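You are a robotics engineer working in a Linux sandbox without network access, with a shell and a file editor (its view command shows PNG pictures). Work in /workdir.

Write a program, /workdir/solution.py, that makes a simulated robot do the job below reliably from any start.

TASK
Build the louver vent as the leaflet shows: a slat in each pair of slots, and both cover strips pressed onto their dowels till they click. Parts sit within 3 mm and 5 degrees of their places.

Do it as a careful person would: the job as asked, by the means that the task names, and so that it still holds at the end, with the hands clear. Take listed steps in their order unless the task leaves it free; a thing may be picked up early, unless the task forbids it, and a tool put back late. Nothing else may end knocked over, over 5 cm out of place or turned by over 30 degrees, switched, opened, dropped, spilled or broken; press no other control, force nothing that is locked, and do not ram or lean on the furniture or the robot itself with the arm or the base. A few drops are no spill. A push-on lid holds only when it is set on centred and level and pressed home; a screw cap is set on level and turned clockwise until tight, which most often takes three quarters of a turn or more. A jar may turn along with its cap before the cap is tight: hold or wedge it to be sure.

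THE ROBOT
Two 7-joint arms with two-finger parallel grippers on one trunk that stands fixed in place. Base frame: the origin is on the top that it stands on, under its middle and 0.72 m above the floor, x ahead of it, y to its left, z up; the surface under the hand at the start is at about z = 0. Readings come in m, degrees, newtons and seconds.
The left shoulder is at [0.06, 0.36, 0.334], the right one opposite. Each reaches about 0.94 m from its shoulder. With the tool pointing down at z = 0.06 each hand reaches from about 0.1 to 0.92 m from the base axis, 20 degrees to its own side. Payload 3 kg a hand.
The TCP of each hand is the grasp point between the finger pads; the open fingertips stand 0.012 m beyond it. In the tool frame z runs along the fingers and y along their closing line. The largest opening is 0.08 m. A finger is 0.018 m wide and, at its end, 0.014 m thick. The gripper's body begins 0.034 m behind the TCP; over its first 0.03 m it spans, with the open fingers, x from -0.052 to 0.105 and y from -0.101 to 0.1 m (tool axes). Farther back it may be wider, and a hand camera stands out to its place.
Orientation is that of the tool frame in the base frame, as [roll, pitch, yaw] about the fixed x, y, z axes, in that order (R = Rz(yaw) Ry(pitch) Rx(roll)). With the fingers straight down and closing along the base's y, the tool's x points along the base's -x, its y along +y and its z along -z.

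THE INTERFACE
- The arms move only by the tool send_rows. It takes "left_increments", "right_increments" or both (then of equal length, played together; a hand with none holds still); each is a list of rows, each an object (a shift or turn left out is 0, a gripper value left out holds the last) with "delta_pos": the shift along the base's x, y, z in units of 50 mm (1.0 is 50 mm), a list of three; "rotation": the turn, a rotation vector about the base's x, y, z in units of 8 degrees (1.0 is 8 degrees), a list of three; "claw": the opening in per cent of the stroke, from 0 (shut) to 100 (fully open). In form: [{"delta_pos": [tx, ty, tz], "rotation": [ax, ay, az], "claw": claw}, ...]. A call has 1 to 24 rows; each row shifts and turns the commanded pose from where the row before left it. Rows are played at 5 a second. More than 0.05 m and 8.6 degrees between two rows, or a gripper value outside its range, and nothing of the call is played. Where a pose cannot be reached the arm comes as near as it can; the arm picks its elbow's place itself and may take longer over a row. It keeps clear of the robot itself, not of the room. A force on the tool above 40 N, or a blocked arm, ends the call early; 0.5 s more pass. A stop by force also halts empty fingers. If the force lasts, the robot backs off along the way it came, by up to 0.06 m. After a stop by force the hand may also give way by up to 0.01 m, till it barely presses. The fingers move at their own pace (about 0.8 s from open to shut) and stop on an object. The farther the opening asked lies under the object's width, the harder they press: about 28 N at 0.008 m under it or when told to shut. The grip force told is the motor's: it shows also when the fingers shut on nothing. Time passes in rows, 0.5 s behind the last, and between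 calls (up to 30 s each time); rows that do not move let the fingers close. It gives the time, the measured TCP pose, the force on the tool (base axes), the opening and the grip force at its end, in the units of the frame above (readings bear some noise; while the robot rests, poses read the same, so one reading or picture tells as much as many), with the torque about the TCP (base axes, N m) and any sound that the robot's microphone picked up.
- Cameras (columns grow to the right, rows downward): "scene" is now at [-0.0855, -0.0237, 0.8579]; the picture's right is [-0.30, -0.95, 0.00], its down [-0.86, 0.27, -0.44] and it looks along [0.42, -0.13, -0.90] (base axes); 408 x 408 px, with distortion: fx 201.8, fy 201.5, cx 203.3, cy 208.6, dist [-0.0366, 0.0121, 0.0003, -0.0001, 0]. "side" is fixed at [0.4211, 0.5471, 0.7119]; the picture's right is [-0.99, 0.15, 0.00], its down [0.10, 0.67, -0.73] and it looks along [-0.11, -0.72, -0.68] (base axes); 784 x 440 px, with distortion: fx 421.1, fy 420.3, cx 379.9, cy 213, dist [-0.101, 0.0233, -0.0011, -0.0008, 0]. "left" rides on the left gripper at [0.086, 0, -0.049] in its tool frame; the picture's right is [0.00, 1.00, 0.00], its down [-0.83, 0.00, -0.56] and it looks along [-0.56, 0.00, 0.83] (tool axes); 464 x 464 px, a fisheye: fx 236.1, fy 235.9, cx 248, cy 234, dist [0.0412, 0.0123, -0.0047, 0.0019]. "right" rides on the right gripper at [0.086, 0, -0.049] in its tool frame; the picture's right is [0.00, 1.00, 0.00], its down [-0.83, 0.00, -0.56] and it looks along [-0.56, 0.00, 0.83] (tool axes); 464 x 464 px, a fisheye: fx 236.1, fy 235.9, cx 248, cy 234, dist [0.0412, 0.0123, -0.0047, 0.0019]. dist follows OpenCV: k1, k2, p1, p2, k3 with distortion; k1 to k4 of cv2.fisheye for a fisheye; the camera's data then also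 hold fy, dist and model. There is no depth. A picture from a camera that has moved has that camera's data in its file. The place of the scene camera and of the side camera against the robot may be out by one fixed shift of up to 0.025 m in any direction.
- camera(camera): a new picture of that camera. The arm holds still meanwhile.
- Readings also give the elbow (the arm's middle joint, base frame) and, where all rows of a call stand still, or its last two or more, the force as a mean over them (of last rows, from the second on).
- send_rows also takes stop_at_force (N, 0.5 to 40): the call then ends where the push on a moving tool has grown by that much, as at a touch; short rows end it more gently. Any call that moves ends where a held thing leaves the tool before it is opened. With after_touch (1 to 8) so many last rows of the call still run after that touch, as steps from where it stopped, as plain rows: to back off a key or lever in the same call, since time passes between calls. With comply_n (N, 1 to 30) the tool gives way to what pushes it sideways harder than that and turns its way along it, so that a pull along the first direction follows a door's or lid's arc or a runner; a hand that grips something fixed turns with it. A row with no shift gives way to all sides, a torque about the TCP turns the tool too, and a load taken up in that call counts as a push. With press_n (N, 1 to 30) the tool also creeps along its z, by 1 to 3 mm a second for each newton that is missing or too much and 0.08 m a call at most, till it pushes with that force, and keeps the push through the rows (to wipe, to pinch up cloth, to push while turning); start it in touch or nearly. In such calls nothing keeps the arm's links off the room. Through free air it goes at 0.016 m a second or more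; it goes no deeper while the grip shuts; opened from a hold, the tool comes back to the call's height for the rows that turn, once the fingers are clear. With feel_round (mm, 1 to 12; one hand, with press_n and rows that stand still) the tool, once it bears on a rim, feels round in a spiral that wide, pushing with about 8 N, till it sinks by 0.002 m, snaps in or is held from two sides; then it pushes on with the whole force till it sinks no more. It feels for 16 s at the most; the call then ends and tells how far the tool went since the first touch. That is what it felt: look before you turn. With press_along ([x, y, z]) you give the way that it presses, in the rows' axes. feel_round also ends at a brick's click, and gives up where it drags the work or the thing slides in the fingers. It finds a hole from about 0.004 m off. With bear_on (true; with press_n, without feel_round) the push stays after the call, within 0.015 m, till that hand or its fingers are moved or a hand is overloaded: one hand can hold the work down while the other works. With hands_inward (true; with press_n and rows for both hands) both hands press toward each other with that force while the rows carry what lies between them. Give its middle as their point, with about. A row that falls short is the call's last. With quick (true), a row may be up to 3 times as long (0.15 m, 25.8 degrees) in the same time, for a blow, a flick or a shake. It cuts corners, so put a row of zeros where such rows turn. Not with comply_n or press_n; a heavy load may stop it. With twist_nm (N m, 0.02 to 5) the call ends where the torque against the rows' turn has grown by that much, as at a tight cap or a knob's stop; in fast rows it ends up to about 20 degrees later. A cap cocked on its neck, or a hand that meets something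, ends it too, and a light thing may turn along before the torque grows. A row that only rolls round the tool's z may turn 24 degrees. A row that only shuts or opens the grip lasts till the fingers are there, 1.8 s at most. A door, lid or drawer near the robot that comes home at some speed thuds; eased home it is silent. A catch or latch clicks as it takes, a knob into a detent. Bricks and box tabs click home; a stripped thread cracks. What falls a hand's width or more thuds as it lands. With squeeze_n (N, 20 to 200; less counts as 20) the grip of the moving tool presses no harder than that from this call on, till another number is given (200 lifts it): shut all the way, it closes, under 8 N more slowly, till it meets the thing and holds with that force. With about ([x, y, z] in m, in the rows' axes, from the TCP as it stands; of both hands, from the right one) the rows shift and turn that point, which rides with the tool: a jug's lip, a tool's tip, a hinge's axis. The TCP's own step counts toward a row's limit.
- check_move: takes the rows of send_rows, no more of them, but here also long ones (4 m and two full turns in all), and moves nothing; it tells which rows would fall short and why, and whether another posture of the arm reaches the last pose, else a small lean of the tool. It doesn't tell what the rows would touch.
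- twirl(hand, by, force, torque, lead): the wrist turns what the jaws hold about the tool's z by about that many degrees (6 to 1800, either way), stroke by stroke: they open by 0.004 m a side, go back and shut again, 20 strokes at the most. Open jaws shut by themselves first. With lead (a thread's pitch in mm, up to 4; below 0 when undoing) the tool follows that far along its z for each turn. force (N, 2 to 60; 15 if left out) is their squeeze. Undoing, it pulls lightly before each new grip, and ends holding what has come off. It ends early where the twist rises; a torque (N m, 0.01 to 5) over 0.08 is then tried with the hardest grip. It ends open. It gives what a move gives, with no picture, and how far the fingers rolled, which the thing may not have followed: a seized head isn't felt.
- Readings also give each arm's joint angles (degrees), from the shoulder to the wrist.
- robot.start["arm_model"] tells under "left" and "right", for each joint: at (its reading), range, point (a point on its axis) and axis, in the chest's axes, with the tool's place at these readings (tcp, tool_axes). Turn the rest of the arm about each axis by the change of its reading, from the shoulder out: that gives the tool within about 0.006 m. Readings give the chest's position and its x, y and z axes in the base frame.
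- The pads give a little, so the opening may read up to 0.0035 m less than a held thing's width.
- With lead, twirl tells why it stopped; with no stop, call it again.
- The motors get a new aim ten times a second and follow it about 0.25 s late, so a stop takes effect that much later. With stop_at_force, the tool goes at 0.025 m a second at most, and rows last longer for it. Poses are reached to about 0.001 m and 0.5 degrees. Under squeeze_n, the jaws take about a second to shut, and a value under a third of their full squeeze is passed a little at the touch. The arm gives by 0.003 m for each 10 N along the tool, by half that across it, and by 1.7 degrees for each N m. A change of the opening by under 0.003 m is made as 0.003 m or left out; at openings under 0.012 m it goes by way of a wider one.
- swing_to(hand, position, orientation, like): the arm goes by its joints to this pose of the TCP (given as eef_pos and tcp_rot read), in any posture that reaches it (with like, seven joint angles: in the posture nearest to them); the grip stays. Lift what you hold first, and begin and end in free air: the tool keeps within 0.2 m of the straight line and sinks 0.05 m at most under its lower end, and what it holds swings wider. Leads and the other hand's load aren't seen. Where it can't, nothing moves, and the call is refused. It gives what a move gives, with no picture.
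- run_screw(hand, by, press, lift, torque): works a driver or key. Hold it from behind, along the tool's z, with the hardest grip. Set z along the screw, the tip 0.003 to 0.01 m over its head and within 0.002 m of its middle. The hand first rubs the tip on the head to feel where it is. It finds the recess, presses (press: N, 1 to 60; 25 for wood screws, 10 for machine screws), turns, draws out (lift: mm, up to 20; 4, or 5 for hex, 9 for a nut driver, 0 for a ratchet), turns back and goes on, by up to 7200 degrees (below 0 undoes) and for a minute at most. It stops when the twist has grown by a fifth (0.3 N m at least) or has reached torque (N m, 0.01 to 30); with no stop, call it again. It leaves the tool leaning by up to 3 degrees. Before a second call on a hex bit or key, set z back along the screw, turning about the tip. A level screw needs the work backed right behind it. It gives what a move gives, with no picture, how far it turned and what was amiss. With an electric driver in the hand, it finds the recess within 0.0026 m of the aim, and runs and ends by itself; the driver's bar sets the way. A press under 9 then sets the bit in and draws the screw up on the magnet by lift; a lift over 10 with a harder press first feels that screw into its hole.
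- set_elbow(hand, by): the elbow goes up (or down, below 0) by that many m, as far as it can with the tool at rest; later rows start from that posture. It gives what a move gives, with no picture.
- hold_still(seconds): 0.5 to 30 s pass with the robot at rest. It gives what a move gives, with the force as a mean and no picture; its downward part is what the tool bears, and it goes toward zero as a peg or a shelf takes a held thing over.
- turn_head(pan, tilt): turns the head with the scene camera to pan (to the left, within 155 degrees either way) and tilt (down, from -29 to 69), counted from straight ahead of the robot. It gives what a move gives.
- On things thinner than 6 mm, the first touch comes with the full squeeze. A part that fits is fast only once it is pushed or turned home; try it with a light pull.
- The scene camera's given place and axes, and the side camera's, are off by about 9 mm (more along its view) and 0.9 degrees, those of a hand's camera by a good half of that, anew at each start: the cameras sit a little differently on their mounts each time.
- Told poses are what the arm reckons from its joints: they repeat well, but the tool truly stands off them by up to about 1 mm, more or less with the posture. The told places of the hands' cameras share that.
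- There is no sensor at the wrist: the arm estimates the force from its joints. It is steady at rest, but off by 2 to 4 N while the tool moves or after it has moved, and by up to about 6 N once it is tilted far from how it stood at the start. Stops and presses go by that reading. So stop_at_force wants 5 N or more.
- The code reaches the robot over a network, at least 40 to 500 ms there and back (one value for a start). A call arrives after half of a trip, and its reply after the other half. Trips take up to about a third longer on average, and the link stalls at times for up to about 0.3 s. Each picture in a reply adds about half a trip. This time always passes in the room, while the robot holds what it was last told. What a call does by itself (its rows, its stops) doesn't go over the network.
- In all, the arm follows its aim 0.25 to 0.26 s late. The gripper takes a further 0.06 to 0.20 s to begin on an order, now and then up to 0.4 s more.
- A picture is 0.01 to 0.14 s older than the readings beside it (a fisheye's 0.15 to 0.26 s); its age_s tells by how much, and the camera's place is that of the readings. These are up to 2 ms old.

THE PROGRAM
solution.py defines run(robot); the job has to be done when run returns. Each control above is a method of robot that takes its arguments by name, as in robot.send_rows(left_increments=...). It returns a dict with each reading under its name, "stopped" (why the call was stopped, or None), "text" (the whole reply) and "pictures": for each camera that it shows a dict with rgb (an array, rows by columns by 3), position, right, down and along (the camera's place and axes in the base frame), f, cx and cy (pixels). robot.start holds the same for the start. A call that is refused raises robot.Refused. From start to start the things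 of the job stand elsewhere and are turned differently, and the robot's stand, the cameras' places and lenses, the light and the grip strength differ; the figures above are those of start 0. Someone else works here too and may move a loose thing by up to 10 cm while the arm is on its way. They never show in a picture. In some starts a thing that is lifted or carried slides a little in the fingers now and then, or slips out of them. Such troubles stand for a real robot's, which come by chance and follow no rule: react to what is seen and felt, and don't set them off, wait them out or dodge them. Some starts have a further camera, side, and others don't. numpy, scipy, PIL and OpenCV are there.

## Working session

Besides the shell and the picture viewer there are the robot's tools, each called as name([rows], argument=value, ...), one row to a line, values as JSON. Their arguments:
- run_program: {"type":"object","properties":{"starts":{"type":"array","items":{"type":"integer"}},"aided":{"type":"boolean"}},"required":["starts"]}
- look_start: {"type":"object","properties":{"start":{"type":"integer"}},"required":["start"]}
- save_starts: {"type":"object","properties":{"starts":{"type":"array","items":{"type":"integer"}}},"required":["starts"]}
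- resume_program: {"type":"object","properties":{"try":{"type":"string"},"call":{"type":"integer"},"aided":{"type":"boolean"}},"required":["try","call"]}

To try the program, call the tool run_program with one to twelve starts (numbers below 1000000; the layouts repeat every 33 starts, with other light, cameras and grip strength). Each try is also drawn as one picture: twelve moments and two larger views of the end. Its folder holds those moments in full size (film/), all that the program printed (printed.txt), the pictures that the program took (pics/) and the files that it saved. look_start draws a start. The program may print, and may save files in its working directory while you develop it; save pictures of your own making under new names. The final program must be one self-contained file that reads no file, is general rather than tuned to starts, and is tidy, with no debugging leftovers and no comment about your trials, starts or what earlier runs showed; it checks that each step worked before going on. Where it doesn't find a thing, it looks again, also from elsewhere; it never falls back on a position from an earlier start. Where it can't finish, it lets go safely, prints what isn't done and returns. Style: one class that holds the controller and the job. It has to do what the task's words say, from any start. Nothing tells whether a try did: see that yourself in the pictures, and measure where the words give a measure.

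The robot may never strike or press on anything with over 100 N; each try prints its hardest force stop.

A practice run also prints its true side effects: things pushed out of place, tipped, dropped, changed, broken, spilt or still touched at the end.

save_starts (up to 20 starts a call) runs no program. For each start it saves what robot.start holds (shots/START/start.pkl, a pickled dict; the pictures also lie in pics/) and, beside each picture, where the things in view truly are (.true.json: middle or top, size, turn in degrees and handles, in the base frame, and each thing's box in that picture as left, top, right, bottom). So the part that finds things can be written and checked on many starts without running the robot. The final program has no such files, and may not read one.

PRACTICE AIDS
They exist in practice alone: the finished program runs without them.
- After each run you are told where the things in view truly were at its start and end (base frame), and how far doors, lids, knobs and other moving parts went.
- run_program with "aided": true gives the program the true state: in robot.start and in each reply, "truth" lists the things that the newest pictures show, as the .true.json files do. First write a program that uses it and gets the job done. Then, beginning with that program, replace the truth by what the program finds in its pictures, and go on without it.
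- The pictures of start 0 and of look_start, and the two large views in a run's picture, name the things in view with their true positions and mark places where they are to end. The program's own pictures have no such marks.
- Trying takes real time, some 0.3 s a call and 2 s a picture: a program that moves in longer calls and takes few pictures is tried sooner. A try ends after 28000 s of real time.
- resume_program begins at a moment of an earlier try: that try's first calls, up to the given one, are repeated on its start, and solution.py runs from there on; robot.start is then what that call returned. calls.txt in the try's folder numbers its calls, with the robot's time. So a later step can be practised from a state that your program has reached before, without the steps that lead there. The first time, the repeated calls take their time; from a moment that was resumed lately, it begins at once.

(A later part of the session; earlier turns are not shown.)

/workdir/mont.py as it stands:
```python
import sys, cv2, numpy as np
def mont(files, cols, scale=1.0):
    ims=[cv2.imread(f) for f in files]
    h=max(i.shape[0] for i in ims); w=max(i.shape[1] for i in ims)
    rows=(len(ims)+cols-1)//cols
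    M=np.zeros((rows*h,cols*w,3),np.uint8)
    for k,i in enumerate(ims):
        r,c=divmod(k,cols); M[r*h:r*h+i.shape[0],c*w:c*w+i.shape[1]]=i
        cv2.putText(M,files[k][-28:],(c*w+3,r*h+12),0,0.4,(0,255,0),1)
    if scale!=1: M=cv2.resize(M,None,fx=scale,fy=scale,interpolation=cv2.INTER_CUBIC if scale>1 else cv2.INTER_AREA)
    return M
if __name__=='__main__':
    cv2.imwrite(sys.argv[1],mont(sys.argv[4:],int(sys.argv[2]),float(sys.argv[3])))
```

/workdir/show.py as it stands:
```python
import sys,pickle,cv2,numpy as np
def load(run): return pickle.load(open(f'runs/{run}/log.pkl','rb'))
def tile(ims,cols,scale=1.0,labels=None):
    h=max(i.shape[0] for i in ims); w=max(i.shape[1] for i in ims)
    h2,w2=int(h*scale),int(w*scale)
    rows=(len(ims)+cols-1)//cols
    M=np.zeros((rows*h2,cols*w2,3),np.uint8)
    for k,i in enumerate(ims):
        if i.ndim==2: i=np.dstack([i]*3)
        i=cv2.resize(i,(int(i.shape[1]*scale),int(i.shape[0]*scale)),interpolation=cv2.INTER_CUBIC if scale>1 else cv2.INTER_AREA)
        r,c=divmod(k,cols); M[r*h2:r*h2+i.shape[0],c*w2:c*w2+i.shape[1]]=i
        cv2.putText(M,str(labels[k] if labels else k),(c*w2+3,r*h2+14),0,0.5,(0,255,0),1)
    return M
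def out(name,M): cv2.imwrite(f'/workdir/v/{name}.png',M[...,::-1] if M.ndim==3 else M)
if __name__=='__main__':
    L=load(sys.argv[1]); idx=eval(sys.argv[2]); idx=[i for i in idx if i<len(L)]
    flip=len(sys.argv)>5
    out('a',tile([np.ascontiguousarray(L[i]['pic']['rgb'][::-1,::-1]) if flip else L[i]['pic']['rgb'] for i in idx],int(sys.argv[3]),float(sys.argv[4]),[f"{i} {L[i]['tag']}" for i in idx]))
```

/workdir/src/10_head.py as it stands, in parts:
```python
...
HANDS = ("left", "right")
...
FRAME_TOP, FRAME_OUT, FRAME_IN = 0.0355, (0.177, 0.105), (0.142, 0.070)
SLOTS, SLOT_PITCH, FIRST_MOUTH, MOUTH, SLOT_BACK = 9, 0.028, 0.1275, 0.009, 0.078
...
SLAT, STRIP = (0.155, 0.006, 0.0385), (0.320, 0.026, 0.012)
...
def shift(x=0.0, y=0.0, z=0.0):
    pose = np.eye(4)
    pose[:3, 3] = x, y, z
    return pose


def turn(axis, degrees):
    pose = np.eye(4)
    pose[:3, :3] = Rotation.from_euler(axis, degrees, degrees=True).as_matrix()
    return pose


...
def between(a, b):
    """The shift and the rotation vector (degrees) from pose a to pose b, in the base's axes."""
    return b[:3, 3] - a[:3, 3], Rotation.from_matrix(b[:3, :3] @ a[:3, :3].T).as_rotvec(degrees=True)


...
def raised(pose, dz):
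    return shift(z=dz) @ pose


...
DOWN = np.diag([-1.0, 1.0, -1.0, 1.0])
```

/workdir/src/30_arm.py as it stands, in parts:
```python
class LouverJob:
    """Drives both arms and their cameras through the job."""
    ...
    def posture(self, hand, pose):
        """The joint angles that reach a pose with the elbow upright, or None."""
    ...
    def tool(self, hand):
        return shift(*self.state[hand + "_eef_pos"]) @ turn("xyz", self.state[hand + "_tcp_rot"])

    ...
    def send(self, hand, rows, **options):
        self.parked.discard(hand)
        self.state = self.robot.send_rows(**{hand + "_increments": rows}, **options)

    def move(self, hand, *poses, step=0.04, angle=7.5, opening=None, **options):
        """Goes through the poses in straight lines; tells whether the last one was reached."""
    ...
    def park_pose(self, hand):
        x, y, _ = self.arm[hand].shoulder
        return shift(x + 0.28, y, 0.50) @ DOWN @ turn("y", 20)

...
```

run_program(starts=[28,7,16,1,2,3,4,5], aided=true)

```text
start 28: the program ran to its end; ended at 388 s after 247 calls; force stops 0; side effects: none; picture: runs/012_start28/film.png
truly, at the start (base frame, m): louver slat middle [0.099, 0.158, 0.031], turned -46.0 degrees; louver slat middle [0.127, 0.129, 0.031], turned -46.0 degrees; louver slat middle [0.155, 0.1, 0.031], turned -46.0 degrees; louver slat middle [0.182, 0.071, 0.031], turned -46.0 degrees; louver slat middle [0.571, -0.313, 0.031], turned -18.0 degrees; louver slat middle [0.609, -0.326, 0.031], turned -18.0 degrees; louver slat middle [0.647, -0.338, 0.031], turned -18.0 degrees; louver slat middle [0.685, -0.35, 0.031], turned -18.0 degrees; louver slat middle [0.723, -0.363, 0.031], turned -18.0 degrees; cover strip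 middle [0.123, -0.194, 0.006], turned 166.0 degrees; cover strip middle [0.314, -0.194, 0.006], turned -47.0 degrees; leaflet middle [0.618, 0.09, 0.133], turned -44.0 degrees; louver frame middle [0.407, -0.06, 0.023], turned -45.0 degrees; slat stand middle [0.647, -0.338, 0.012], turned 72.0 degrees
truly, at the end (base frame, m): louver slat middle [0.099, 0.158, 0.031], turned -46.0 degrees; louver slat middle [0.335, 0.011, 0.032], turned -44.0 degrees; louver slat middle [0.346, -0.001, 0.02], turned -45.0 degrees; louver slat middle [0.366, -0.021, 0.02], turned -45.0 degrees; louver slat middle [0.485, -0.14, 0.02], turned -45.0 degrees; louver slat middle [0.474, -0.127, 0.032], turned -44.0 degrees; louver slat middle [0.426, -0.08, 0.02], turned -45.0 degrees; louver slat middle [0.406, -0.06, 0.02], turned -45.0 degrees; louver slat middle [0.386, -0.041, 0.02], turned -45.0 degrees; cover strip middle [0.123, -0.194, 0.006], turned 166.0 degrees; cover strip middle [0.473, 0.004, 0.049], turned -44.0 degrees
1 STUCK [-1. -0. -2.] 17 [ 20 -20   0] 45
7 SLID [ 0.  0. -2.] [ 0. -0. -3.] -45.0 31 [0.048, 0.085]
8 SLID [ 1. -0. -2.] [ 1. -1. -3.] -45.0 31 [0.048, 0.084]
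8 STUCK [ 1. -1. -3.] 25 [ 8 -6 12] 50
r0 r0X r0 r0 r0 r0 r0 r0X
strip l 0 1 [ 1.  0. 12.] 13 None [0.036, 0.062]
STRIP DROPPED [0.473, 0.004, 0.049] -44.0 41

start 7: the program ran to its end; ended at 332 s after 218 calls; force stops 0; side effects: none; picture: runs/012_start7/film.png
truly, at the start (base frame, m): louver slat middle [0.431, 0.491, 0.031], turned -104.0 degrees; louver slat middle [0.421, 0.452, 0.031], turned -104.0 degrees; louver slat middle [0.411, 0.413, 0.031], turned -104.0 degrees; louver slat middle [0.402, 0.374, 0.031], turned -104.0 degrees; louver slat middle [0.465, -0.218, 0.031], turned -91.0 degrees; louver slat middle [0.464, -0.258, 0.031], turned -91.0 degrees; louver slat middle [0.464, -0.298, 0.031], turned -91.0 degrees; louver slat middle [0.463, -0.338, 0.031], turned -91.0 degrees; louver slat middle [0.462, -0.378, 0.031], turned -91.0 degrees; cover strip middle [0.174, -0.114, 0.006], turned -129.0 degrees; cover strip middle [0.274, 0.405, 0.006], turned 89.0 degrees; slat stand middle [0.416, 0.433, 0.012], turned -14.0 degrees; leaflet middle [0.694, 0.026, 0.133], turned -88.0 degrees; slat stand middle [0.464, -0.298, 0.012], turned -1.0 degrees; folding rule middle [0.73, -0.4, 0.017], turned -80.0 degrees; louver frame middle [0.445, 0.07, 0.023], turned -90.0 degrees
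truly, at the end (base frame, m): louver slat middle [0.431, 0.49, 0.031], turned -104.0 degrees; louver slat middle [0.421, 0.451, 0.031], turned -104.0 degrees; louver slat middle [0.445, 0.138, 0.039], turned 81.0 degrees; louver slat middle [0.445, 0.126, 0.02], turned -90.0 degrees; louver slat middle [0.445, -0.042, 0.02], turned -90.0 degrees; louver slat middle [0.445, -0.014, 0.02], turned -90.0 degrees; louver slat middle [0.445, 0.014, 0.02], turned -90.0 degrees; louver slat middle [0.445, 0.042, 0.02], turned -90.0 degrees; louver slat middle [0.446, 0.06, 0.032], turned -89.0 degrees; cover strip middle [0.362, 0.07, 0.047], turned -90.0 degrees; cover strip middle [0.274, 0.405, 0.006], turned 89.0 degrees; louver frame middle [0.445, 0.07, 0.023], turned -90.0 degrees; slat stand middle [0.416, 0.432, 0.012], turned -14.0 degrees; leaflet middle [0.694, 0.026, 0.133], turned -88.0 degrees; slat stand middle [0.464, -0.3, 0.012], turned -1.0 degrees
4 STUCK [-2. -1. -1.] 8 [  0 -28   0] 45
6 STUCK [ 2. -0. -2.] 11 [  1 -21  22] 44
8 STUCK [ 0. -0. -2.] 23 [  1 -44  19] 90
l0 l0 l0 r0 r0X l6X l6!X
STRIP DROPPED [0.174, -0.114, 0.006] -129.0 0
strip l 10 1 [-1.  0. 11.] 10 None [0.036, 0.057]

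start 16: the program ran to its end; ended at 352 s after 241 calls; force stops 0; side effects: none; picture: runs/012_start16/film.png
truly, at the start (base frame, m): louver slat middle [0.333, 0.328, 0.031], turned -90.0 degrees; louver slat middle [0.333, 0.288, 0.031], turned -90.0 degrees; louver slat middle [0.332, 0.248, 0.031], turned -90.0 degrees; louver slat middle [0.332, 0.208, 0.031], turned -90.0 degrees; louver slat middle [0.478, -0.369, 0.031], turned -64.0 degrees; louver slat middle [0.496, -0.405, 0.031], turned -64.0 degrees; louver slat middle [0.514, -0.441, 0.031], turned -64.0 degrees; louver slat middle [0.531, -0.477, 0.031], turned -64.0 degrees; louver slat middle [0.549, -0.513, 0.031], turned -64.0 degrees; cover strip middle [0.234, -0.216, 0.006], turned 81.0 degrees; cover strip middle [0.079, -0.085, 0.006], turned 87.0 degrees; leaflet middle [0.704, -0.074, 0.133], turned -93.0 degrees; louver frame middle [0.445, -0.08, 0.023], turned -90.0 degrees; slat stand middle [0.514, -0.441, 0.012], turned 26.0 degrees; slat stand middle [0.333, 0.268, 0.012], turned 0.0 degrees; folding rule middle [0.73, -0.55, 0.017], turned -80.0 degrees
truly, at the end (base frame, m): louver slat middle [0.333, 0.329, 0.031], turned -90.0 degrees; louver slat middle [0.445, 0.033, 0.02], turned -90.0 degrees; louver slat middle [0.445, 0.005, 0.02], turned -90.0 degrees; louver slat middle [0.444, -0.023, 0.02], turned -90.0 degrees; louver slat middle [0.445, -0.191, 0.02], turned -90.0 degrees; louver slat middle [0.444, -0.163, 0.02], turned -90.0 degrees; louver slat middle [0.444, -0.135, 0.02], turned -90.0 degrees; louver slat middle [0.445, -0.116, 0.033], turned -87.0 degrees; louver slat middle [0.444, -0.051, 0.02], turned -90.0 degrees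; cover strip middle [0.535, -0.079, 0.048], turned 93.0 degrees; cover strip middle [0.079, -0.085, 0.006], turned 87.0 degrees
3 STUCK [-1. -1.  1.] 13 [ 2 -6 13] 49
6 SLID [-1. -1.  1.] [ 0. -1.  3.] -89.0 32 [0.042, 0.079]
r0 r0 r0 r0X r0 r0 r0 r0
strip l 0 1 [ 1. -0. 12.] 13 None [0.036, 0.06]
STRIP DROPPED [0.535, -0.079, 0.048] 93.0 5

start 1: the program ran to its end; ended at 428 s after 362 calls; force stops 0; side effects: none; picture: runs/012_start1/film.png
truly, at the start (base frame, m): louver slat middle [0.462, 0.498, 0.031], turned -88.0 degrees; louver slat middle [0.463, 0.458, 0.031], turned -88.0 degrees; louver slat middle [0.464, 0.418, 0.031], turned -88.0 degrees; louver slat middle [0.465, 0.378, 0.031], turned -88.0 degrees; louver slat middle [0.32, -0.186, 0.031], turned -91.0 degrees; louver slat middle [0.319, -0.226, 0.031], turned -91.0 degrees; louver slat middle [0.319, -0.266, 0.031], turned -91.0 degrees; louver slat middle [0.318, -0.306, 0.031], turned -91.0 degrees; louver slat middle [0.317, -0.346, 0.031], turned -91.0 degrees; cover strip middle [0.157, -0.021, 0.006], turned -77.0 degrees; cover strip middle [0.249, 0.073, 0.006], turned -85.0 degrees; leaflet middle [0.692, 0.199, 0.133], turned -90.0 degrees; slat stand middle [0.464, 0.438, 0.012], turned 2.0 degrees; louver frame middle [0.445, 0.07, 0.023], turned -90.0 degrees; folding rule middle [0.73, -0.4, 0.017], turned -80.0 degrees; slat stand middle [0.319, -0.266, 0.012], turned -1.0 degrees
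truly, at the end (base frame, m): louver slat middle [0.462, 0.498, 0.031], turned -88.0 degrees; louver slat middle [0.463, 0.458, 0.031], turned -88.0 degrees; louver slat middle [0.464, 0.418, 0.031], turned -88.0 degrees; louver slat middle [0.465, 0.378, 0.031], turned -88.0 degrees; louver slat middle [0.32, -0.186, 0.031], turned -91.0 degrees; louver slat middle [0.319, -0.226, 0.031], turned -91.0 degrees; louver slat middle [0.319, -0.266, 0.031], turned -91.0 degrees; louver slat middle [0.318, -0.306, 0.031], turned -91.0 degrees; louver slat middle [0.317, -0.346, 0.031], turned -91.0 degrees; cover strip middle [0.362, 0.071, 0.042], turned -90.0 degrees; cover strip middle [0.528, 0.07, 0.042], turned -90.0 degrees
0 DROPPED 0.0 [-187. -146.  156.] [-187. -146.  156.] [0.32, -0.186, 0.031] -91.0 0
0 DROPPED 0.0 [-188. -146.  156.] [-188. -146.  156.] [0.32, -0.186, 0.031] -91.0 0
0 DROPPED 0.0 [-186. -148.  155.] [-186. -148.  155.] [0.32, -0.186, 0.031] -91.0 0
0 DROPPED 0.0 [-187. -146.  156.] [-187. -146.  156.] [0.32, -0.186, 0.031] -91.0 0
0 DROPPED 0.0 [-186. -145.  155.] [-186. -145.  155.] [0.32, -0.186, 0.031] -91.0 0
0 DROPPED 0.0 [-187. -148.  155.] [-187. -148.  155.] [0.32, -0.186, 0.031] -91.0 0
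0 DROPPED 0.0 [-187. -144.  156.] [-187. -144.  156.] [0.32, -0.186, 0.031] -91.0 0
0 DROPPED 0.0 [-187. -146.  154.] [-187. -146.  154.] [0.32, -0.186, 0.031] -91.0 0
0 DROPPED 0.0 [-186. -146.  157.] [-186. -146.  157.] [0.32, -0.186, 0.031] -91.0 0
0 DROPPED 0.0 [-188. -147.  154.] [-188. -147.  154.] [0.32, -0.186, 0.031] -91.0 0
0 DROPPED 0.0 [-185. -147.  157.] [-185. -147.  157.] [0.32, -0.186, 0.031] -91.0 0
0 DROPPED 0.0 [-189. -147.  154.] [-189. -147.  154.] [0.32, -0.186, 0.031] -91.0 0

strip r 0 1 [ 0. -1. 11.] 1 snap [0.036, 0.048]
strip l 10 1 [ 0.  0. 11.] 1 snap [0.036, 0.048]

start 2: the program ran to its end; ended at 5 s after 5 calls; force stops 0; side effects: none; picture: runs/012_start2/film.png
truly, at the start (base frame, m): louver slat middle [0.571, 0.379, 0.031], turned -117.0 degrees; louver slat middle [0.552, 0.343, 0.031], turned -117.0 degrees; louver slat middle [0.534, 0.308, 0.031], turned -117.0 degrees; louver slat middle [0.516, 0.272, 0.031], turned -117.0 degrees; louver slat middle [0.418, -0.297, 0.031], turned -92.0 degrees; louver slat middle [0.416, -0.337, 0.031], turned -92.0 degrees; louver slat middle [0.415, -0.376, 0.031], turned -92.0 degrees; louver slat middle [0.413, -0.416, 0.031], turned -92.0 degrees; louver slat middle [0.411, -0.456, 0.031], turned -92.0 degrees; cover strip middle [0.176, 0.014, 0.006], turned 93.0 degrees; cover strip middle [0.274, -0.044, 0.006], turned -87.0 degrees; slat stand middle [0.415, -0.376, 0.012], turned -2.0 degrees; leaflet middle [0.719, -0.001, 0.133], turned -90.0 degrees; folding rule middle [0.73, -0.5, 0.017], turned -80.0 degrees; slat stand middle [0.543, 0.326, 0.012], turned -27.0 degrees; spring clamp middle [0.751, 0.436, 0.012], turned -98.0 degrees
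truly, at the end (base frame, m): louver slat middle [0.571, 0.379, 0.031], turned -117.0 degrees; louver slat middle [0.552, 0.343, 0.031], turned -117.0 degrees; louver slat middle [0.534, 0.308, 0.031], turned -117.0 degrees; louver slat middle [0.516, 0.272, 0.031], turned -117.0 degrees; louver slat middle [0.418, -0.297, 0.031], turned -92.0 degrees; louver slat middle [0.416, -0.337, 0.031], turned -92.0 degrees; louver slat middle [0.415, -0.376, 0.031], turned -92.0 degrees; louver slat middle [0.413, -0.416, 0.031], turned -92.0 degrees; louver slat middle [0.411, -0.456, 0.031], turned -92.0 degrees; cover strip middle [0.176, 0.014, 0.006], turned 93.0 degrees; cover strip middle [0.274, -0.044, 0.006], turned -87.0 degrees
Traceback (most recent call last):
  File "solution.py", line 391, in run
    try: job.run()
         ~~~~~~~^^
  File "solution.py", line 303, in run
    f=[t for t in self.robot.start['truth'] if t['name']=='louver frame'][0]; self.log[0]['start']=self.robot.start
      ~~~~~~~~~~~~~~~~~~~~~~~~~~~~~~~~~~~~~~~~~~~~~~~~~~~~~~~~~~~~~~~~~~~^^^
IndexError: list index out of range

start 3: the program ran to its end; ended at 281 s after 324 calls; force stops 5, the hardest at 58 N; side effects: none; picture: runs/012_start3/film.png
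truly, at the start (base frame, m): louver slat middle [0.384, 0.471, 0.031], turned -108.0 degrees; louver slat middle [0.372, 0.433, 0.031], turned -108.0 degrees; louver slat middle [0.36, 0.395, 0.031], turned -108.0 degrees; louver slat middle [0.348, 0.357, 0.031], turned -108.0 degrees; louver slat middle [0.459, -0.213, 0.031], turned -90.0 degrees; louver slat middle [0.459, -0.253, 0.031], turned -90.0 degrees; louver slat middle [0.458, -0.293, 0.031], turned -90.0 degrees; louver slat middle [0.458, -0.333, 0.031], turned -90.0 degrees; louver slat middle [0.458, -0.373, 0.031], turned -90.0 degrees; cover strip middle [0.141, 0.124, 0.006], turned -92.0 degrees; cover strip middle [0.264, 0.09, 0.006], turned -81.0 degrees; leaflet middle [0.696, 0.084, 0.133], turned -89.0 degrees; slat stand middle [0.458, -0.293, 0.012], turned 0.0 degrees; folding rule middle [0.73, -0.4, 0.017], turned -80.0 degrees; louver frame middle [0.445, 0.07, 0.023], turned -90.0 degrees; slat stand middle [0.366, 0.414, 0.012], turned -18.0 degrees
truly, at the end (base frame, m): louver slat middle [0.384, 0.471, 0.031], turned -108.0 degrees; louver slat middle [0.372, 0.433, 0.031], turned -108.0 degrees; louver slat middle [0.36, 0.395, 0.031], turned -108.0 degrees; louver slat middle [0.348, 0.357, 0.031], turned -108.0 degrees; louver slat middle [0.445, -0.041, 0.02], turned -90.0 degrees; louver slat middle [0.459, -0.253, 0.031], turned -90.0 degrees; louver slat middle [0.458, -0.293, 0.031], turned -90.0 degrees; louver slat middle [0.458, -0.333, 0.031], turned -90.0 degrees; louver slat middle [0.458, -0.373, 0.031], turned -90.0 degrees; cover strip middle [0.141, 0.124, 0.006], turned -92.0 degrees; cover strip middle [0.264, 0.09, 0.006], turned -81.0 degrees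; louver frame middle [0.445, 0.071, 0.023], turned -90.0 degrees; slat stand middle [0.458, -0.293, 0.012], turned 0.0 degrees; leaflet middle [0.696, 0.084, 0.133], turned -89.0 degrees
0 DROPPED 0.0 [-75. -72. 141.] [-75. -72. 141.] [0.459, -0.213, 0.031] -90.0 0
0 DROPPED 0.0 [-117.  -63.  156.] [-117.  -63.  156.] [0.459, -0.213, 0.031] -90.0 0
0 DROPPED 0.0 [-116.  -61.  157.] [-116.  -61.  157.] [0.459, -0.213, 0.031] -90.0 0
0 DROPPED 0.0 [-116.  -61.  157.] [-116.  -61.  157.] [0.459, -0.213, 0.031] -90.0 0
0 DROPPED 0.0 [-49. -45. 130.] [-49. -45. 130.] [0.459, -0.213, 0.031] -90.0 0
0 DROPPED 0.0 [-37. -41. 109.] [-38. -41. 109.] [0.459, -0.213, 0.031] -90.0 0
1 DROPPED 0.0 [ 2.  8. 81.] [  0. -18.  42.] [0.445, -0.041, 0.02] -90.0 45
1 DROPPED 0.0 [  0. -26.  60.] [ -0. -19.  41.] [0.445, -0.041, 0.02] -90.0 45
1 DROPPED 0.0 [ -0. -29.  59.] [ -0. -19.  41.] [0.445, -0.041, 0.02] -90.0 45
1 DROPPED 0.0 [ -0. -30.  58.] [ -0. -19.  42.] [0.445, -0.041, 0.02] -90.0 45
1 DROPPED 0.0 [  1. -29.  58.] [ -0. -19.  41.] [0.445, -0.041, 0.02] -90.0 45
l0!
STRIP DROPPED [0.264, 0.09, 0.006] -81.0 0
STRIP DROPPED [0.264, 0.09, 0.006] -81.0 0

start 4: the program ran to its end; ended at 324 s after 262 calls; force stops 0; side effects: none; picture: runs/012_start4/film.png
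truly, at the start (base frame, m): louver slat middle [0.486, 0.456, 0.031], turned -90.0 degrees; louver slat middle [0.486, 0.416, 0.031], turned -90.0 degrees; louver slat middle [0.486, 0.376, 0.031], turned -90.0 degrees; louver slat middle [0.487, 0.336, 0.031], turned -90.0 degrees; louver slat middle [0.349, -0.263, 0.031], turned -116.0 degrees; louver slat middle [0.331, -0.299, 0.031], turned -116.0 degrees; louver slat middle [0.314, -0.335, 0.031], turned -116.0 degrees; louver slat middle [0.297, -0.371, 0.031], turned -116.0 degrees; louver slat middle [0.279, -0.407, 0.031], turned -116.0 degrees; cover strip middle [0.135, 0.073, 0.006], turned 68.0 degrees; cover strip middle [0.251, 0.025, 0.006], turned -93.0 degrees; leaflet middle [0.687, 0.097, 0.133], turned -88.0 degrees; slat stand middle [0.486, 0.396, 0.012], turned 0.0 degrees; folding rule middle [0.73, -0.45, 0.017], turned -80.0 degrees; louver frame middle [0.445, 0.02, 0.023], turned -90.0 degrees; spring clamp middle [0.751, 0.486, 0.012], turned -98.0 degrees
truly, at the end (base frame, m): louver slat middle [0.445, 0.132, 0.02], turned -90.0 degrees; louver slat middle [0.445, 0.104, 0.02], turned -90.0 degrees; louver slat middle [0.445, 0.076, 0.02], turned -90.0 degrees; louver slat middle [0.445, 0.048, 0.02], turned -90.0 degrees; louver slat middle [0.445, -0.092, 0.02], turned -90.0 degrees; louver slat middle [0.445, -0.064, 0.02], turned -90.0 degrees; louver slat middle [0.445, -0.036, 0.02], turned -90.0 degrees; louver slat middle [0.445, -0.008, 0.02], turned -90.0 degrees; louver slat middle [0.445, 0.02, 0.02], turned -90.0 degrees; cover strip middle [0.135, 0.073, 0.006], turned 68.0 degrees; cover strip middle [0.528, 0.019, 0.042], turned -90.0 degrees
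7 SLID [-0. -0. -3.] [-1. -0. -3.] -90.0 32 [0.049, 0.085]
8 SLID [ 0. -0. -3.] [-0.  0. -3.] -90.0 32 [0.048, 0.085]
l0 l0 l0 l0 l0 l0 l0 l0 l0
strip r 10 1 [ 0. -0. 11.] 0 snap [0.036, 0.048]
STRIP DROPPED [0.528, 0.019, 0.042] -90.0 0

start 5: the program ran to its end; ended at 438 s after 347 calls; force stops 0; side effects: none; picture: runs/012_start5/film.png
truly, at the start (base frame, m): louver slat middle [0.502, 0.44, 0.031], turned -113.0 degrees; louver slat middle [0.487, 0.403, 0.031], turned -113.0 degrees; louver slat middle [0.471, 0.367, 0.031], turned -113.0 degrees; louver slat middle [0.456, 0.33, 0.031], turned -113.0 degrees; louver slat middle [0.423, -0.179, 0.031], turned -99.0 degrees; louver slat middle [0.417, -0.219, 0.031], turned -99.0 degrees; louver slat middle [0.411, -0.258, 0.031], turned -99.0 degrees; louver slat middle [0.405, -0.298, 0.031], turned -99.0 degrees; louver slat middle [0.399, -0.338, 0.031], turned -99.0 degrees; cover strip middle [0.133, 0.105, 0.006], turned -87.0 degrees; cover strip middle [0.236, -0.076, 0.006], turned -104.0 degrees; folding rule middle [0.73, -0.4, 0.017], turned -80.0 degrees; slat stand middle [0.479, 0.385, 0.012], turned -23.0 degrees; leaflet middle [0.706, -0.041, 0.133], turned -85.0 degrees; louver frame middle [0.445, 0.07, 0.023], turned -90.0 degrees; slat stand middle [0.411, -0.258, 0.012], turned -9.0 degrees
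truly, at the end (base frame, m): louver slat middle [0.502, 0.44, 0.031], turned -113.0 degrees; louver slat middle [0.487, 0.403, 0.031], turned -113.0 degrees; louver slat middle [0.471, 0.367, 0.031], turned -113.0 degrees; louver slat middle [0.456, 0.33, 0.031], turned -113.0 degrees; louver slat middle [0.423, -0.179, 0.031], turned -99.0 degrees; louver slat middle [0.417, -0.219, 0.031], turned -99.0 degrees; louver slat middle [0.411, -0.258, 0.031], turned -99.0 degrees; louver slat middle [0.405, -0.298, 0.031], turned -99.0 degrees; louver slat middle [0.399, -0.338, 0.031], turned -99.0 degrees; cover strip middle [0.133, 0.105, 0.006], turned -87.0 degrees; cover strip middle [0.236, -0.076, 0.006], turned -104.0 degrees; slat stand middle [0.411, -0.258, 0.012], turned -9.0 degrees
0 DROPPED 0.0 [ -40. -101.  134.] [ -40. -101.  134.] [0.423, -0.179, 0.031] -99.0 0
0 DROPPED 0.0 [-29. -38.  96.] [-29. -38.  96.] [0.423, -0.179, 0.031] -99.0 0
0 DROPPED 0.0 [-29. -38.  96.] [-29. -38.  96.] [0.423, -0.179, 0.031] -99.0 0
0 DROPPED 0.0 [-29. -38.  96.] [-29. -38.  96.] [0.423, -0.179, 0.031] -99.0 0
0 DROPPED 0.0 [-29. -38.  96.] [-29. -38.  96.] [0.423, -0.179, 0.031] -99.0 0
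0 DROPPED 0.0 [-29. -38.  96.] [-29. -38.  96.] [0.423, -0.179, 0.031] -99.0 0
0 DROPPED 0.0 [-29. -38.  96.] [-29. -38.  96.] [0.423, -0.179, 0.031] -99.0 0
0 DROPPED 0.0 [-29. -38.  96.] [-29. -38.  96.] [0.423, -0.179, 0.031] -99.0 0
0 DROPPED 0.0 [-29. -38.  96.] [-29. -38.  96.] [0.423, -0.179, 0.031] -99.0 0
0 DROPPED 0.0 [-29. -38.  96.] [-29. -38.  96.] [0.423, -0.179, 0.031] -99.0 0
0 DROPPED 0.0 [-29. -38.  96.] [-29. -38.  96.] [0.423, -0.179, 0.031] -99.0 0
0 DROPPED 0.0 [-29. -38.  96.] [-29. -38.  96.] [0.423, -0.179, 0.031] -99.0 0

STRIP DROPPED [0.236, -0.076, 0.006] -104.0 0
STRIP DROPPED [0.236, -0.076, 0.006] -104.0 0
```

```bash
cd /workdir; python3 - <<'E'
from show import *
np.set_printoptions(suppress=True,linewidth=200)
for r in ('012_start1','012_start3','012_start5'):
    L=load(r); print(r)
    for e in L[:16]:
        h=e['hand']
        if h!='scene' and e['tag']!='survey': print(' ',e['tag'],h,np.round(e['tool'][:3,3],3),np.round(e['state'][h+'_joint angles']).astype(int))
print(L[0]['start']['arm_model']['left']['range'])
E
head -c 1500 runs/012_start1/printed.txt; head -c 1500 runs/012_start3/printed.txt
```

```text
012_start1
  cal left [0.475 0.07  0.239] [  8   7  25 123   6  63  30]
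  cal left [0.475 0.07  0.13 ] [ 14  14  19 136   0  32  78]
  cal left [0.475 0.07  0.13 ] [  6  16  28 132 -14  39   0]
  cal left [0.444 0.04  0.11 ] [ 28  25  19 120 -32  64  68]
  cal right [0.474 0.07  0.239] [ 20  22  26 104   1  67  45]
  cal right [0.474 0.07  0.13 ] [ 21  29  27 113 -17  47  12]
  cal right [0.474 0.07  0.129] [ 32  25  13 117  -1  38  90]
  cal right [0.444 0.04  0.109] [ -9  32  51 138   8   3  26]
  look left [ 0.337 -0.011  0.269] [ 31   3  22 122   2  78  10]
  pre left [ 0.337 -0.011  0.269] [ 31   3  22 122   2  78  10]
  grip left [ 0.337 -0.011  0.269] [ 31   3  22 122   2  78  10]
  lift left [ 0.337 -0.011  0.269] [ 31   3  22 122   2  78  10]
  hover left [ 0.337 -0.011  0.269] [ 31   3  22 122   2  78  10]
012_start3
  cal left [0.475 0.07  0.239] [ 14   7  19 123   7  63  29]
  cal left [0.475 0.07  0.13 ] [ 19  14  14 136   3  32  76]
  cal left [0.475 0.07  0.13 ] [ 12  16  23 132 -11  39  -2]
  cal left [0.445 0.039 0.11 ] [ 34  24  13 120 -29  63  66]
  cal right [0.474 0.07  0.239] [ 20  22  26 104   1  67  44]
  cal right [0.474 0.07  0.13 ] [ 21  29  26 112 -17  47  13]
  cal right [0.474 0.07  0.13 ] [ 33  25  13 118  -1  38  90]
  cal right [0.444 0.04  0.11 ] [ -9  32  51 138   8   2  25]
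  look left [ 0.44  -0.081  0.246] [ -2  30  58 105 -22  72  23]
  pre left [ 0.447 -0.125  0.202] [ -9  82  94  97 -74  97  62]
  grip left [ 0.447 -0.125  0.202] [ -9  82  94  97 -74  97  62]
  lift left [ 0.447 -0.125  0.202] [ -9  82  94  97 -74  97  62]
  hover left [ 0.447 -0.125  0.202] [ -9  82  94  97 -74  97  62]
012_start5
  cal left [0.475 0.07  0.24 ] [ 15   6  18 123   7  63  29]
  cal left [0.475 0.07  0.129] [ 20  14  14 136   3  32  76]
  cal left [0.475 0.07  0.129] [ 12  16  23 132 -11  39  -2]
  cal left [0.444 0.039 0.109] [ 34  24  12 120 -29  62  66]
  cal right [0.474 0.069 0.24 ] [ 21  22  25 104   2  67  44]
  cal right [0.474 0.07  0.13 ] [ 21  29  26 112 -17  47  12]
  cal right [0.474 0.07  0.13 ] [ 33  25  12 117   0  38  89]
  cal right [0.444 0.04  0.11 ] [ -9  32  51 138  12   2  22]
  look left [0.34  0.36  0.498] [ 17 -36 -12 125  -4 111   8]
  pre left [ 0.407 -0.074  0.19 ] [ 34  14  18 123  -2  46  44]
  grip left [ 0.407 -0.075  0.188] [ 34  14  18 123  -2  46  45]
  lift left [ 0.407 -0.075  0.188] [ 34  14  18 123  -2  46  45]
  hover left [ 0.407 -0.075  0.188] [ 34  14  18 123  -2  46  45]
[[-164.0, 164.0], [-99.0, 99.0], [-164.0, 164.0], [6.0, 174.0], [-164.0, 164.0], [-33.0, 179.0], [-209.0, 119.0]]
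0 DROPPED 0.0 [-187. -146.  156.] [-187. -146.  156.] [0.32, -0.186, 0.031] -91.0 0
0 DROPPED 0.0 [-188. -146.  156.] [-188. -146.  156.] [0.32, -0.186, 0.031] -91.0 0
0 DROPPED 0.0 [-186. -148.  155.] [-186. -148.  155.] [0.32, -0.186, 0.031] -91.0 0
0 DROPPED 0.0 [-187. -146.  156.] [-187. -146.  156.] [0.32, -0.186, 0.031] -91.0 0
0 DROPPED 0.0 [-186. -145.  155.] [-186. -145.  155.] [0.32, -0.186, 0.031] -91.0 0
0 DROPPED 0.0 [-187. -148.  155.] [-187. -148.  155.] [0.32, -0.186, 0.031] -91.0 0
0 DROPPED 0.0 [-187. -144.  156.] [-187. -144.  156.] [0.32, -0.186, 0.031] -91.0 0
0 DROPPED 0.0 [-187. -146.  154.] [-187. -146.  154.] [0.32, -0.186, 0.031] -91.0 0
0 DROPPED 0.0 [-186. -146.  157.] [-186. -146.  157.] [0.32, -0.186, 0.031] -91.0 0
0 DROPPED 0.0 [-188. -147.  154.] [-188. -147.  154.] [0.32, -0.186, 0.031] -91.0 0
0 DROPPED 0.0 [-185. -147.  157.] [-185. -147.  157.] [0.32, -0.186, 0.031] -91.0 0
0 DROPPED 0.0 [-189. -147.  154.] [-189. -147.  154.] [0.32, -0.186, 0.031] -91.0 0

strip r 0 1 [ 0. -1. 11.] 1 snap [0.036, 0.048]
strip l 10 1 [ 0.  0. 11.] 1 snap [0.036, 0.048]
0 DROPPED 0.0 [-75. -72. 141.] [-75. -72. 141.] [0.459, -0.213, 0.031] -90.0 0
0 DROPPED 0.0 [-117.  -63.  156.] [-117.  -63.  156.] [0.459, -0.213, 0.031] -90.0 0
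0 DROPPED 0.0 [-116.  -61.  157.] [-116.  -61.  157.] [0.459, -0.213, 0.031] -90.0 0
0 DROPPED 0.0 [-116.  -61.  157.] [-116.  -61.  157.] [0.459, -0.213, 0.031] -90.0 0
0 DROPPED 0.0 [-49. -45. 130.] [-49. -45. 130.] [0.459, -0.213, 0.031] -90.0 0
0 DROPPED 0.0 [-37. -41. 109.] [-38. -41. 109.] [0.459, -0.213, 0.031] -90.0 0
1 DROPPED 0.0 [ 2.  8. 81.] [  0. -18.  42.] [0.445, -0.041, 0.02] -90.0 45
1 DROPPED 0.0 [  0. -26.  60.] [ -0. -19.  41.] [0.445, -0.041, 0.02] -90.0 45
1 DROPPED 0.0 [ -0. -29.  59.] [ -0. -19.  41.] [0.445, -0.041, 0.02] -90.0 45
1 DROPPED 0.0 [ -0. -30.  58.] [ -0. -19.  42.] [0.445, -0.041, 0.02] -90.0 45
1 DROPPED 0.0 [  1. -29.  58.] [ -0. -19.  41.] [0.445, -0.041, 0.02] -90.0 45
l0!
STRIP DROPPED [0.264, 0.09, 0.006] -81.0 0
STRIP DROPPED [0.264, 0.09, 0.006] -81.0 0
```

```bash
cd /workdir; python3 mont.py v/a.png 2 0.5 runs/012_start1/film.png runs/012_start5/film.png; python3 - <<'E'
from show import *
L=load('012_start1')
print([ (e['tag'],e['state']['stopped']) for e in L[10:16]])
print(L[12]['state']['text'])
print({k:v for k,v in L[12]['state'].items() if k.startswith('right')})
print(L[0]['start']['arm_model'])
E
```

```text
[('cal', None), ('look', None), ('pre', None), ('grip', None), ('lift', None), ('hover', None)]
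clock: 58.3
left_eef_pos: [0.3368, -0.0106, 0.2692]
left_tcp_rot: [179.2, -23.1, 139.2]
left_contact_force: [0.1, 0.9, 1.4]
left_mean force: [0.0, 0.91, 1.59]
left_ft_torque: [-0.06, 0.14, 0.05]
left_opening: 0.0255
left_grip_force: 0.0
left_joint angles: [30.6, 3.3, 21.5, 121.8, 2.5, 78.0, 10.3]
left_elbow: [0.126, 0.286, 0.645]
right_eef_pos: [0.3791, -0.2001, 0.3632]
right_tcp_rot: [167.9, -11.3, -178.6]
right_contact_force: [1.4, 1.3, 1.5]
right_mean force: [1.49, 1.32, 1.46]
right_ft_torque: [-0.21, 0.1, -0.1]
right_opening: 0.08
right_grip_force: 0.0
right_joint angles: [-112.8, 43.0, 139.1, 144.5, -10.7, 73.6, 38.4]
right_elbow: [0.0439, -0.538, 0.6081]
left joints allow a turn about the tool's z of: [220.0, -100.0]
chest position: [0.0, -0.0002, 0.3341]
chest axes: [[1.0, 0.0, 0.0], [0.0, 1.0, 0.0], [0.0, 0.0, 1.0]]
head pan, tilt: [10.6, 65.3]
hardest press of base, trunk or arm so far: 51 N
stops so far: 1
{'right_eef_pos': [0.3791, -0.2001, 0.3632], 'right_tcp_rot': [167.9, -11.3, -178.6], 'right_contact_force': [1.4, 1.3, 1.5], 'right_mean force': [1.49, 1.32, 1.46], 'right_ft_torque': [-0.21, 0.1, -0.1], 'right_opening': 0.08, 'right_grip_force': 0.0, 'right_joint angles': [-112.8, 43.0, 139.1, 144.5, -10.7, 73.6, 38.4], 'right_elbow': [0.0439, -0.538, 0.6081]}
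{'left': {'at': [-0.81, -15.17, 11.17, 145.95, 3.81, 49.0, 7.36], 'range': [[-164.0, 164.0], [-99.0, 99.0], [-164.0, 164.0], [6.0, 174.0], [-164.0, 164.0], [-33.0, 179.0], [-209.0, 119.0]], 'point': [[0.06, 0.36, 0.0], [0.06, 0.36, 0.0], [-0.0227, 0.3588, 0.305], [0.0557, 0.344, 0.3262], [0.3959, 0.2939, 0.1365], [0.3959, 0.2939, 0.1365], [0.4832, 0.2825, 0.0295]], 'axis': [[0.0, 0.0, -1.0], [-0.0141, 0.9999, 0.0], [0.2616, 0.0037, -0.9652], [0.173, 0.9836, 0.0507], [-0.7485, 0.0979, 0.6559], [0.1301, 0.9915, 0.0005], [-0.0003, -0.0004, 1.0]], 'slides': [False, False, False, False, False, False, False], 'tcp': [0.4832, 0.2825, -0.0705], 'tool_axes': [[-1.0, 0.002, -0.0003], [0.002, 1.0, 0.0004], [0.0003, 0.0004, -1.0]]}, 'right': {'at': [6.04, 10.85, 6.29, 108.7, -1.35, 60.55, 12.9], 'range': [[-164.0, 164.0], [-99.0, 99.0], [-164.0, 164.0], [6.0, 174.0], [-164.0, 164.0], [-33.0, 179.0], [-209.0, 119.0]], 'point': [[0.06, -0.36, 0.0], [0.06, -0.36, 0.0], [0.1192, -0.3537, 0.3104], [0.1983, -0.3363, 0.295], [0.5641, -0.2545, 0.1778], [0.5641, -0.2545, 0.1778], [0.6499, -0.2349, 0.0707]], 'axis': [[0.0, 0.0, 1.0], [-0.1053, 0.9944, 0.0], [0.1872, 0.0198, 0.9821], [-0.2117, 0.9771, 0.0206], [0.8486, 0.1943, -0.4921], [-0.2231, 0.9748, 0.0001], [-0.0005, 0.0, -1.0]], 'slides': [False, False, False, False, False, False, False], 'tcp': [0.6498, -0.2349, -0.0293], 'tool_axes': [[-1.0, 0.0002, 0.0005], [0.0002, 1.0, 0.0], [-0.0005, 0.0, -1.0]]}}
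```

View /workdir/v/a.png

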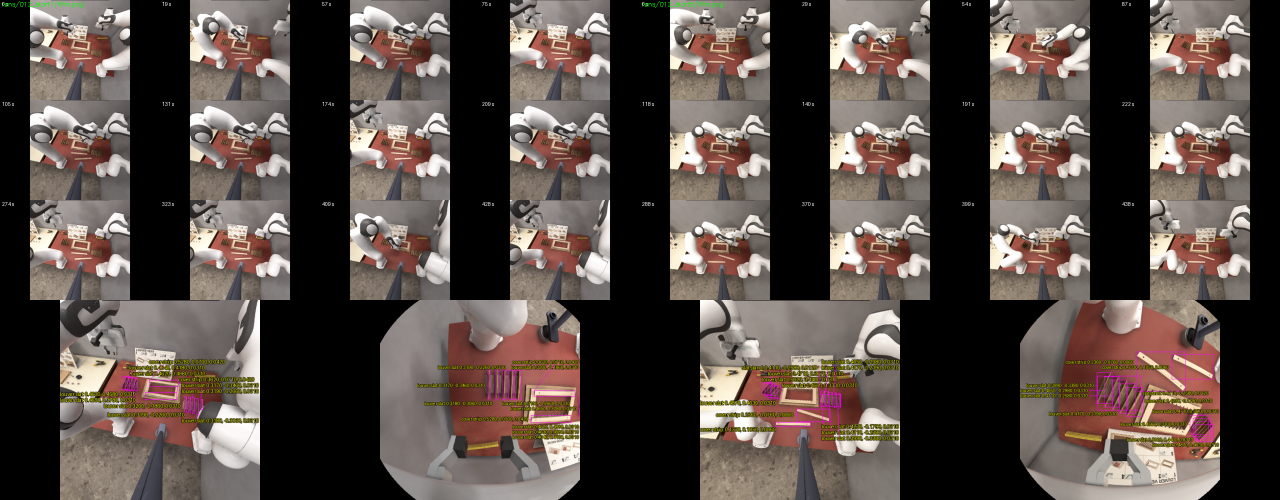

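```bash
cd /workdir; python3 - <<'E'
from show import *
np.set_printoptions(suppress=True,linewidth=200)
for r in ('012_start4','012_start28','012_start7','012_start16'):
    L=load(r); print(r, [l for l in L[-1]['state']['text'].split('\n') if 'hardest' in l])
    for i,e in enumerate(L):
        h=e['hand']
        if h!='scene' and e['tag'] in('lift','grip','hover') and (r=='012_start4' and i>36 or r=='012_start7' and 28<i<50):
            t=min((t for t in e['truth'] if t['name']=='louver slat'),key=lambda t:np.linalg.norm(t['centre']-e['tool'][:3,3]))
            print(' ',i,e['tag'],h,np.round(e['tool'][:3,3],4),np.round(e['state'][h+'_joint angles']).astype(int),t['centre'],t['foot_top_z'],t['yaw'],e['opening'])
E
```

```text
012_start4 []
  37 lift left [0.4877 0.3364 0.1134] [-79  30  75 147 -53  37  40] [0.486, 0.336, 0.094] [0.075, 0.113] -90.0 0.0051
  38 hover left [0.4452 0.0045 0.0814] [  3  47  52 109 -54  81  83] [0.444, 0.015, 0.065] [0.047, 0.083] -90.0 0.0051
  41 grip left [0.4867 0.3764 0.05  ] [-68  34  55 144 -65  31  43] [0.486, 0.376, 0.031] [0.012, 0.051] -90.0 0.0051
  42 lift left [0.4863 0.3762 0.1124] [-84  28  74 148 -51  35  34] [0.486, 0.376, 0.094] [0.075, 0.113] -90.0 0.0051
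  43 hover left [0.445  0.0325 0.0821] [ -1  44  52 114 -54  79  83] [0.445, 0.042, 0.066] [0.048, 0.084] -90.0 0.0051
  47 lift left [0.4857 0.4163 0.1121] [-87  26  73 147 -49  34  27] [0.486, 0.416, 0.094] [0.075, 0.113] -90.0 0.0051
  48 hover left [0.445  0.0607 0.0826] [ -5  42  53 119 -55  76  82] [0.446, 0.07, 0.067] [0.049, 0.085] -90.0 0.0051
  51 lift left [0.4863 0.4563 0.1119] [-87  23  68 147 -43  32  18] [0.486, 0.456, 0.094] [0.074, 0.113] -90.0 0.0051
  52 hover left [0.4445 0.0881 0.0824] [ -9  38  53 123 -55  73  81] [0.445, 0.098, 0.067] [0.048, 0.085] -90.0 0.0051
012_start28 []
012_start7 ['hardest press of base, trunk or arm so far: 43 N']
  29 hover right [ 0.4444 -0.0022  0.0823] [-16  37  54 142  20  -2   8] [0.445, 0.007, 0.064] [0.046, 0.082] -90.0 0.005
  32 lift right [ 0.4613 -0.38    0.1136] [-53   3  49 156  -6  22   3] [0.463, -0.38, 0.094] [0.075, 0.113] -91.0 0.005
  33 hover right [0.4451 0.0265 0.0821] [-11  38  51 139  13  -2  16] [0.447, 0.036, 0.065] [0.047, 0.083] -90.0 0.005
  36 grip left [0.4119 0.3704 0.0507] [ 45  15 -39 158  28  18 -35] [0.401, 0.373, 0.031] [0.012, 0.051] -104.0 0.005
  37 lift left [0.4123 0.3705 0.1135] [ 59  -6 -63 161 -15  29  -4] [0.401, 0.373, 0.094] [0.075, 0.113] -104.0 0.005
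  38 hover left [0.4548 0.0823 0.0819] [ 75  32 -34 121  -2  58  44] [0.443, 0.092, 0.066] [0.048, 0.084] -90.0 0.005
  41 lift left [0.4209 0.4089 0.113 ] [ 56  -3 -65 159 -11  28 -13] [0.411, 0.411, 0.094] [0.075, 0.113] -104.0 0.005
  42 hover left [0.4552 0.1378 0.0816] [ 76  29 -39 129  -4  53  42] [0.445, 0.148, 0.065] [0.047, 0.083] -90.0 0.005
012_start16 []
```

```bash
cd /workdir; cat > src/exp2.py <<'E'

    def setup(self): pass
    def sw(self,h,p,tag):
        q=self.posture(h,p); t=self.state['clock']
        try:
            self.state=self.robot.swing_to(hand=h,position=p[:3,3].tolist(),orientation=Rotation.from_matrix(p[:3,:3]).as_euler('xyz',degrees=True).tolist(),like=q.tolist())
        except self.robot.Refused as e:
            print(tag,'REFUSED',e); return
        self.aim[h]=p
        d=between(p,self.tool(h)); a=np.round(self.state[h+'_joint angles']).astype(int); t=self.state['clock']-t
        self.send(h,[{}]); d2=between(p,self.tool(h))
        self.move(h,raised(p,-0.03),step=0.01); d3=between(raised(p,-0.03),self.tool(h)); self.move(h,p)
        print(tag,round(t,1),np.round(q).astype(int),a,np.round(d[0]*1e3,1),np.round(d[1],1),np.round(d2[0]*1e3,1),np.round(d3[0]*1e3,1),self.state['stopped'])
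    def run(self):
        for h in HANDS: self.sw(h,self.park_pose(h),'park')
        F=shift(0.445,0.07,0)@turn('z',-90)
        slot=lambda k:F@shift(FIRST_MOUTH-k*SLOT_PITCH-0.0038,0,FRAME_TOP-0.0047)@turn('y',32)@turn('z',90)@DOWN@shift(z=-SLAT[2]-0.08)
        h='right'
        self.sw(h,shift(0.32,-0.186,0.13)@DOWN,'pick')
        self.sw(h,slot(0),'slot0')
        self.sw(h,shift(0.337,-0.346,0.13)@DOWN@turn('y',18),'pick')
        self.sw(h,slot(4),'slot4')
        self.sw(h,shift(0.317,-0.346,0.13)@DOWN,'near')
        self.sw(h,slot(8),'slot8')
        self.sw(h,self.park_pose(h),'park')
        h='left'
        self.sw(h,shift(0.465,0.378,0.13)@DOWN,'pick')
        self.sw(h,slot(5),'slot5')
        self.sw(h,shift(0.465,0.498,0.13)@DOWN,'pick')
        self.sw(h,slot(0),'slot0')
        self.sw(h,self.park_pose(h),'park')
        print(self.state['text'][-200:])
def run(robot):
    LouverJob(robot).run()
E
cat src/10_head.py src/30_arm.py src/exp2.py > solution.py
```

```text
(no output)
```

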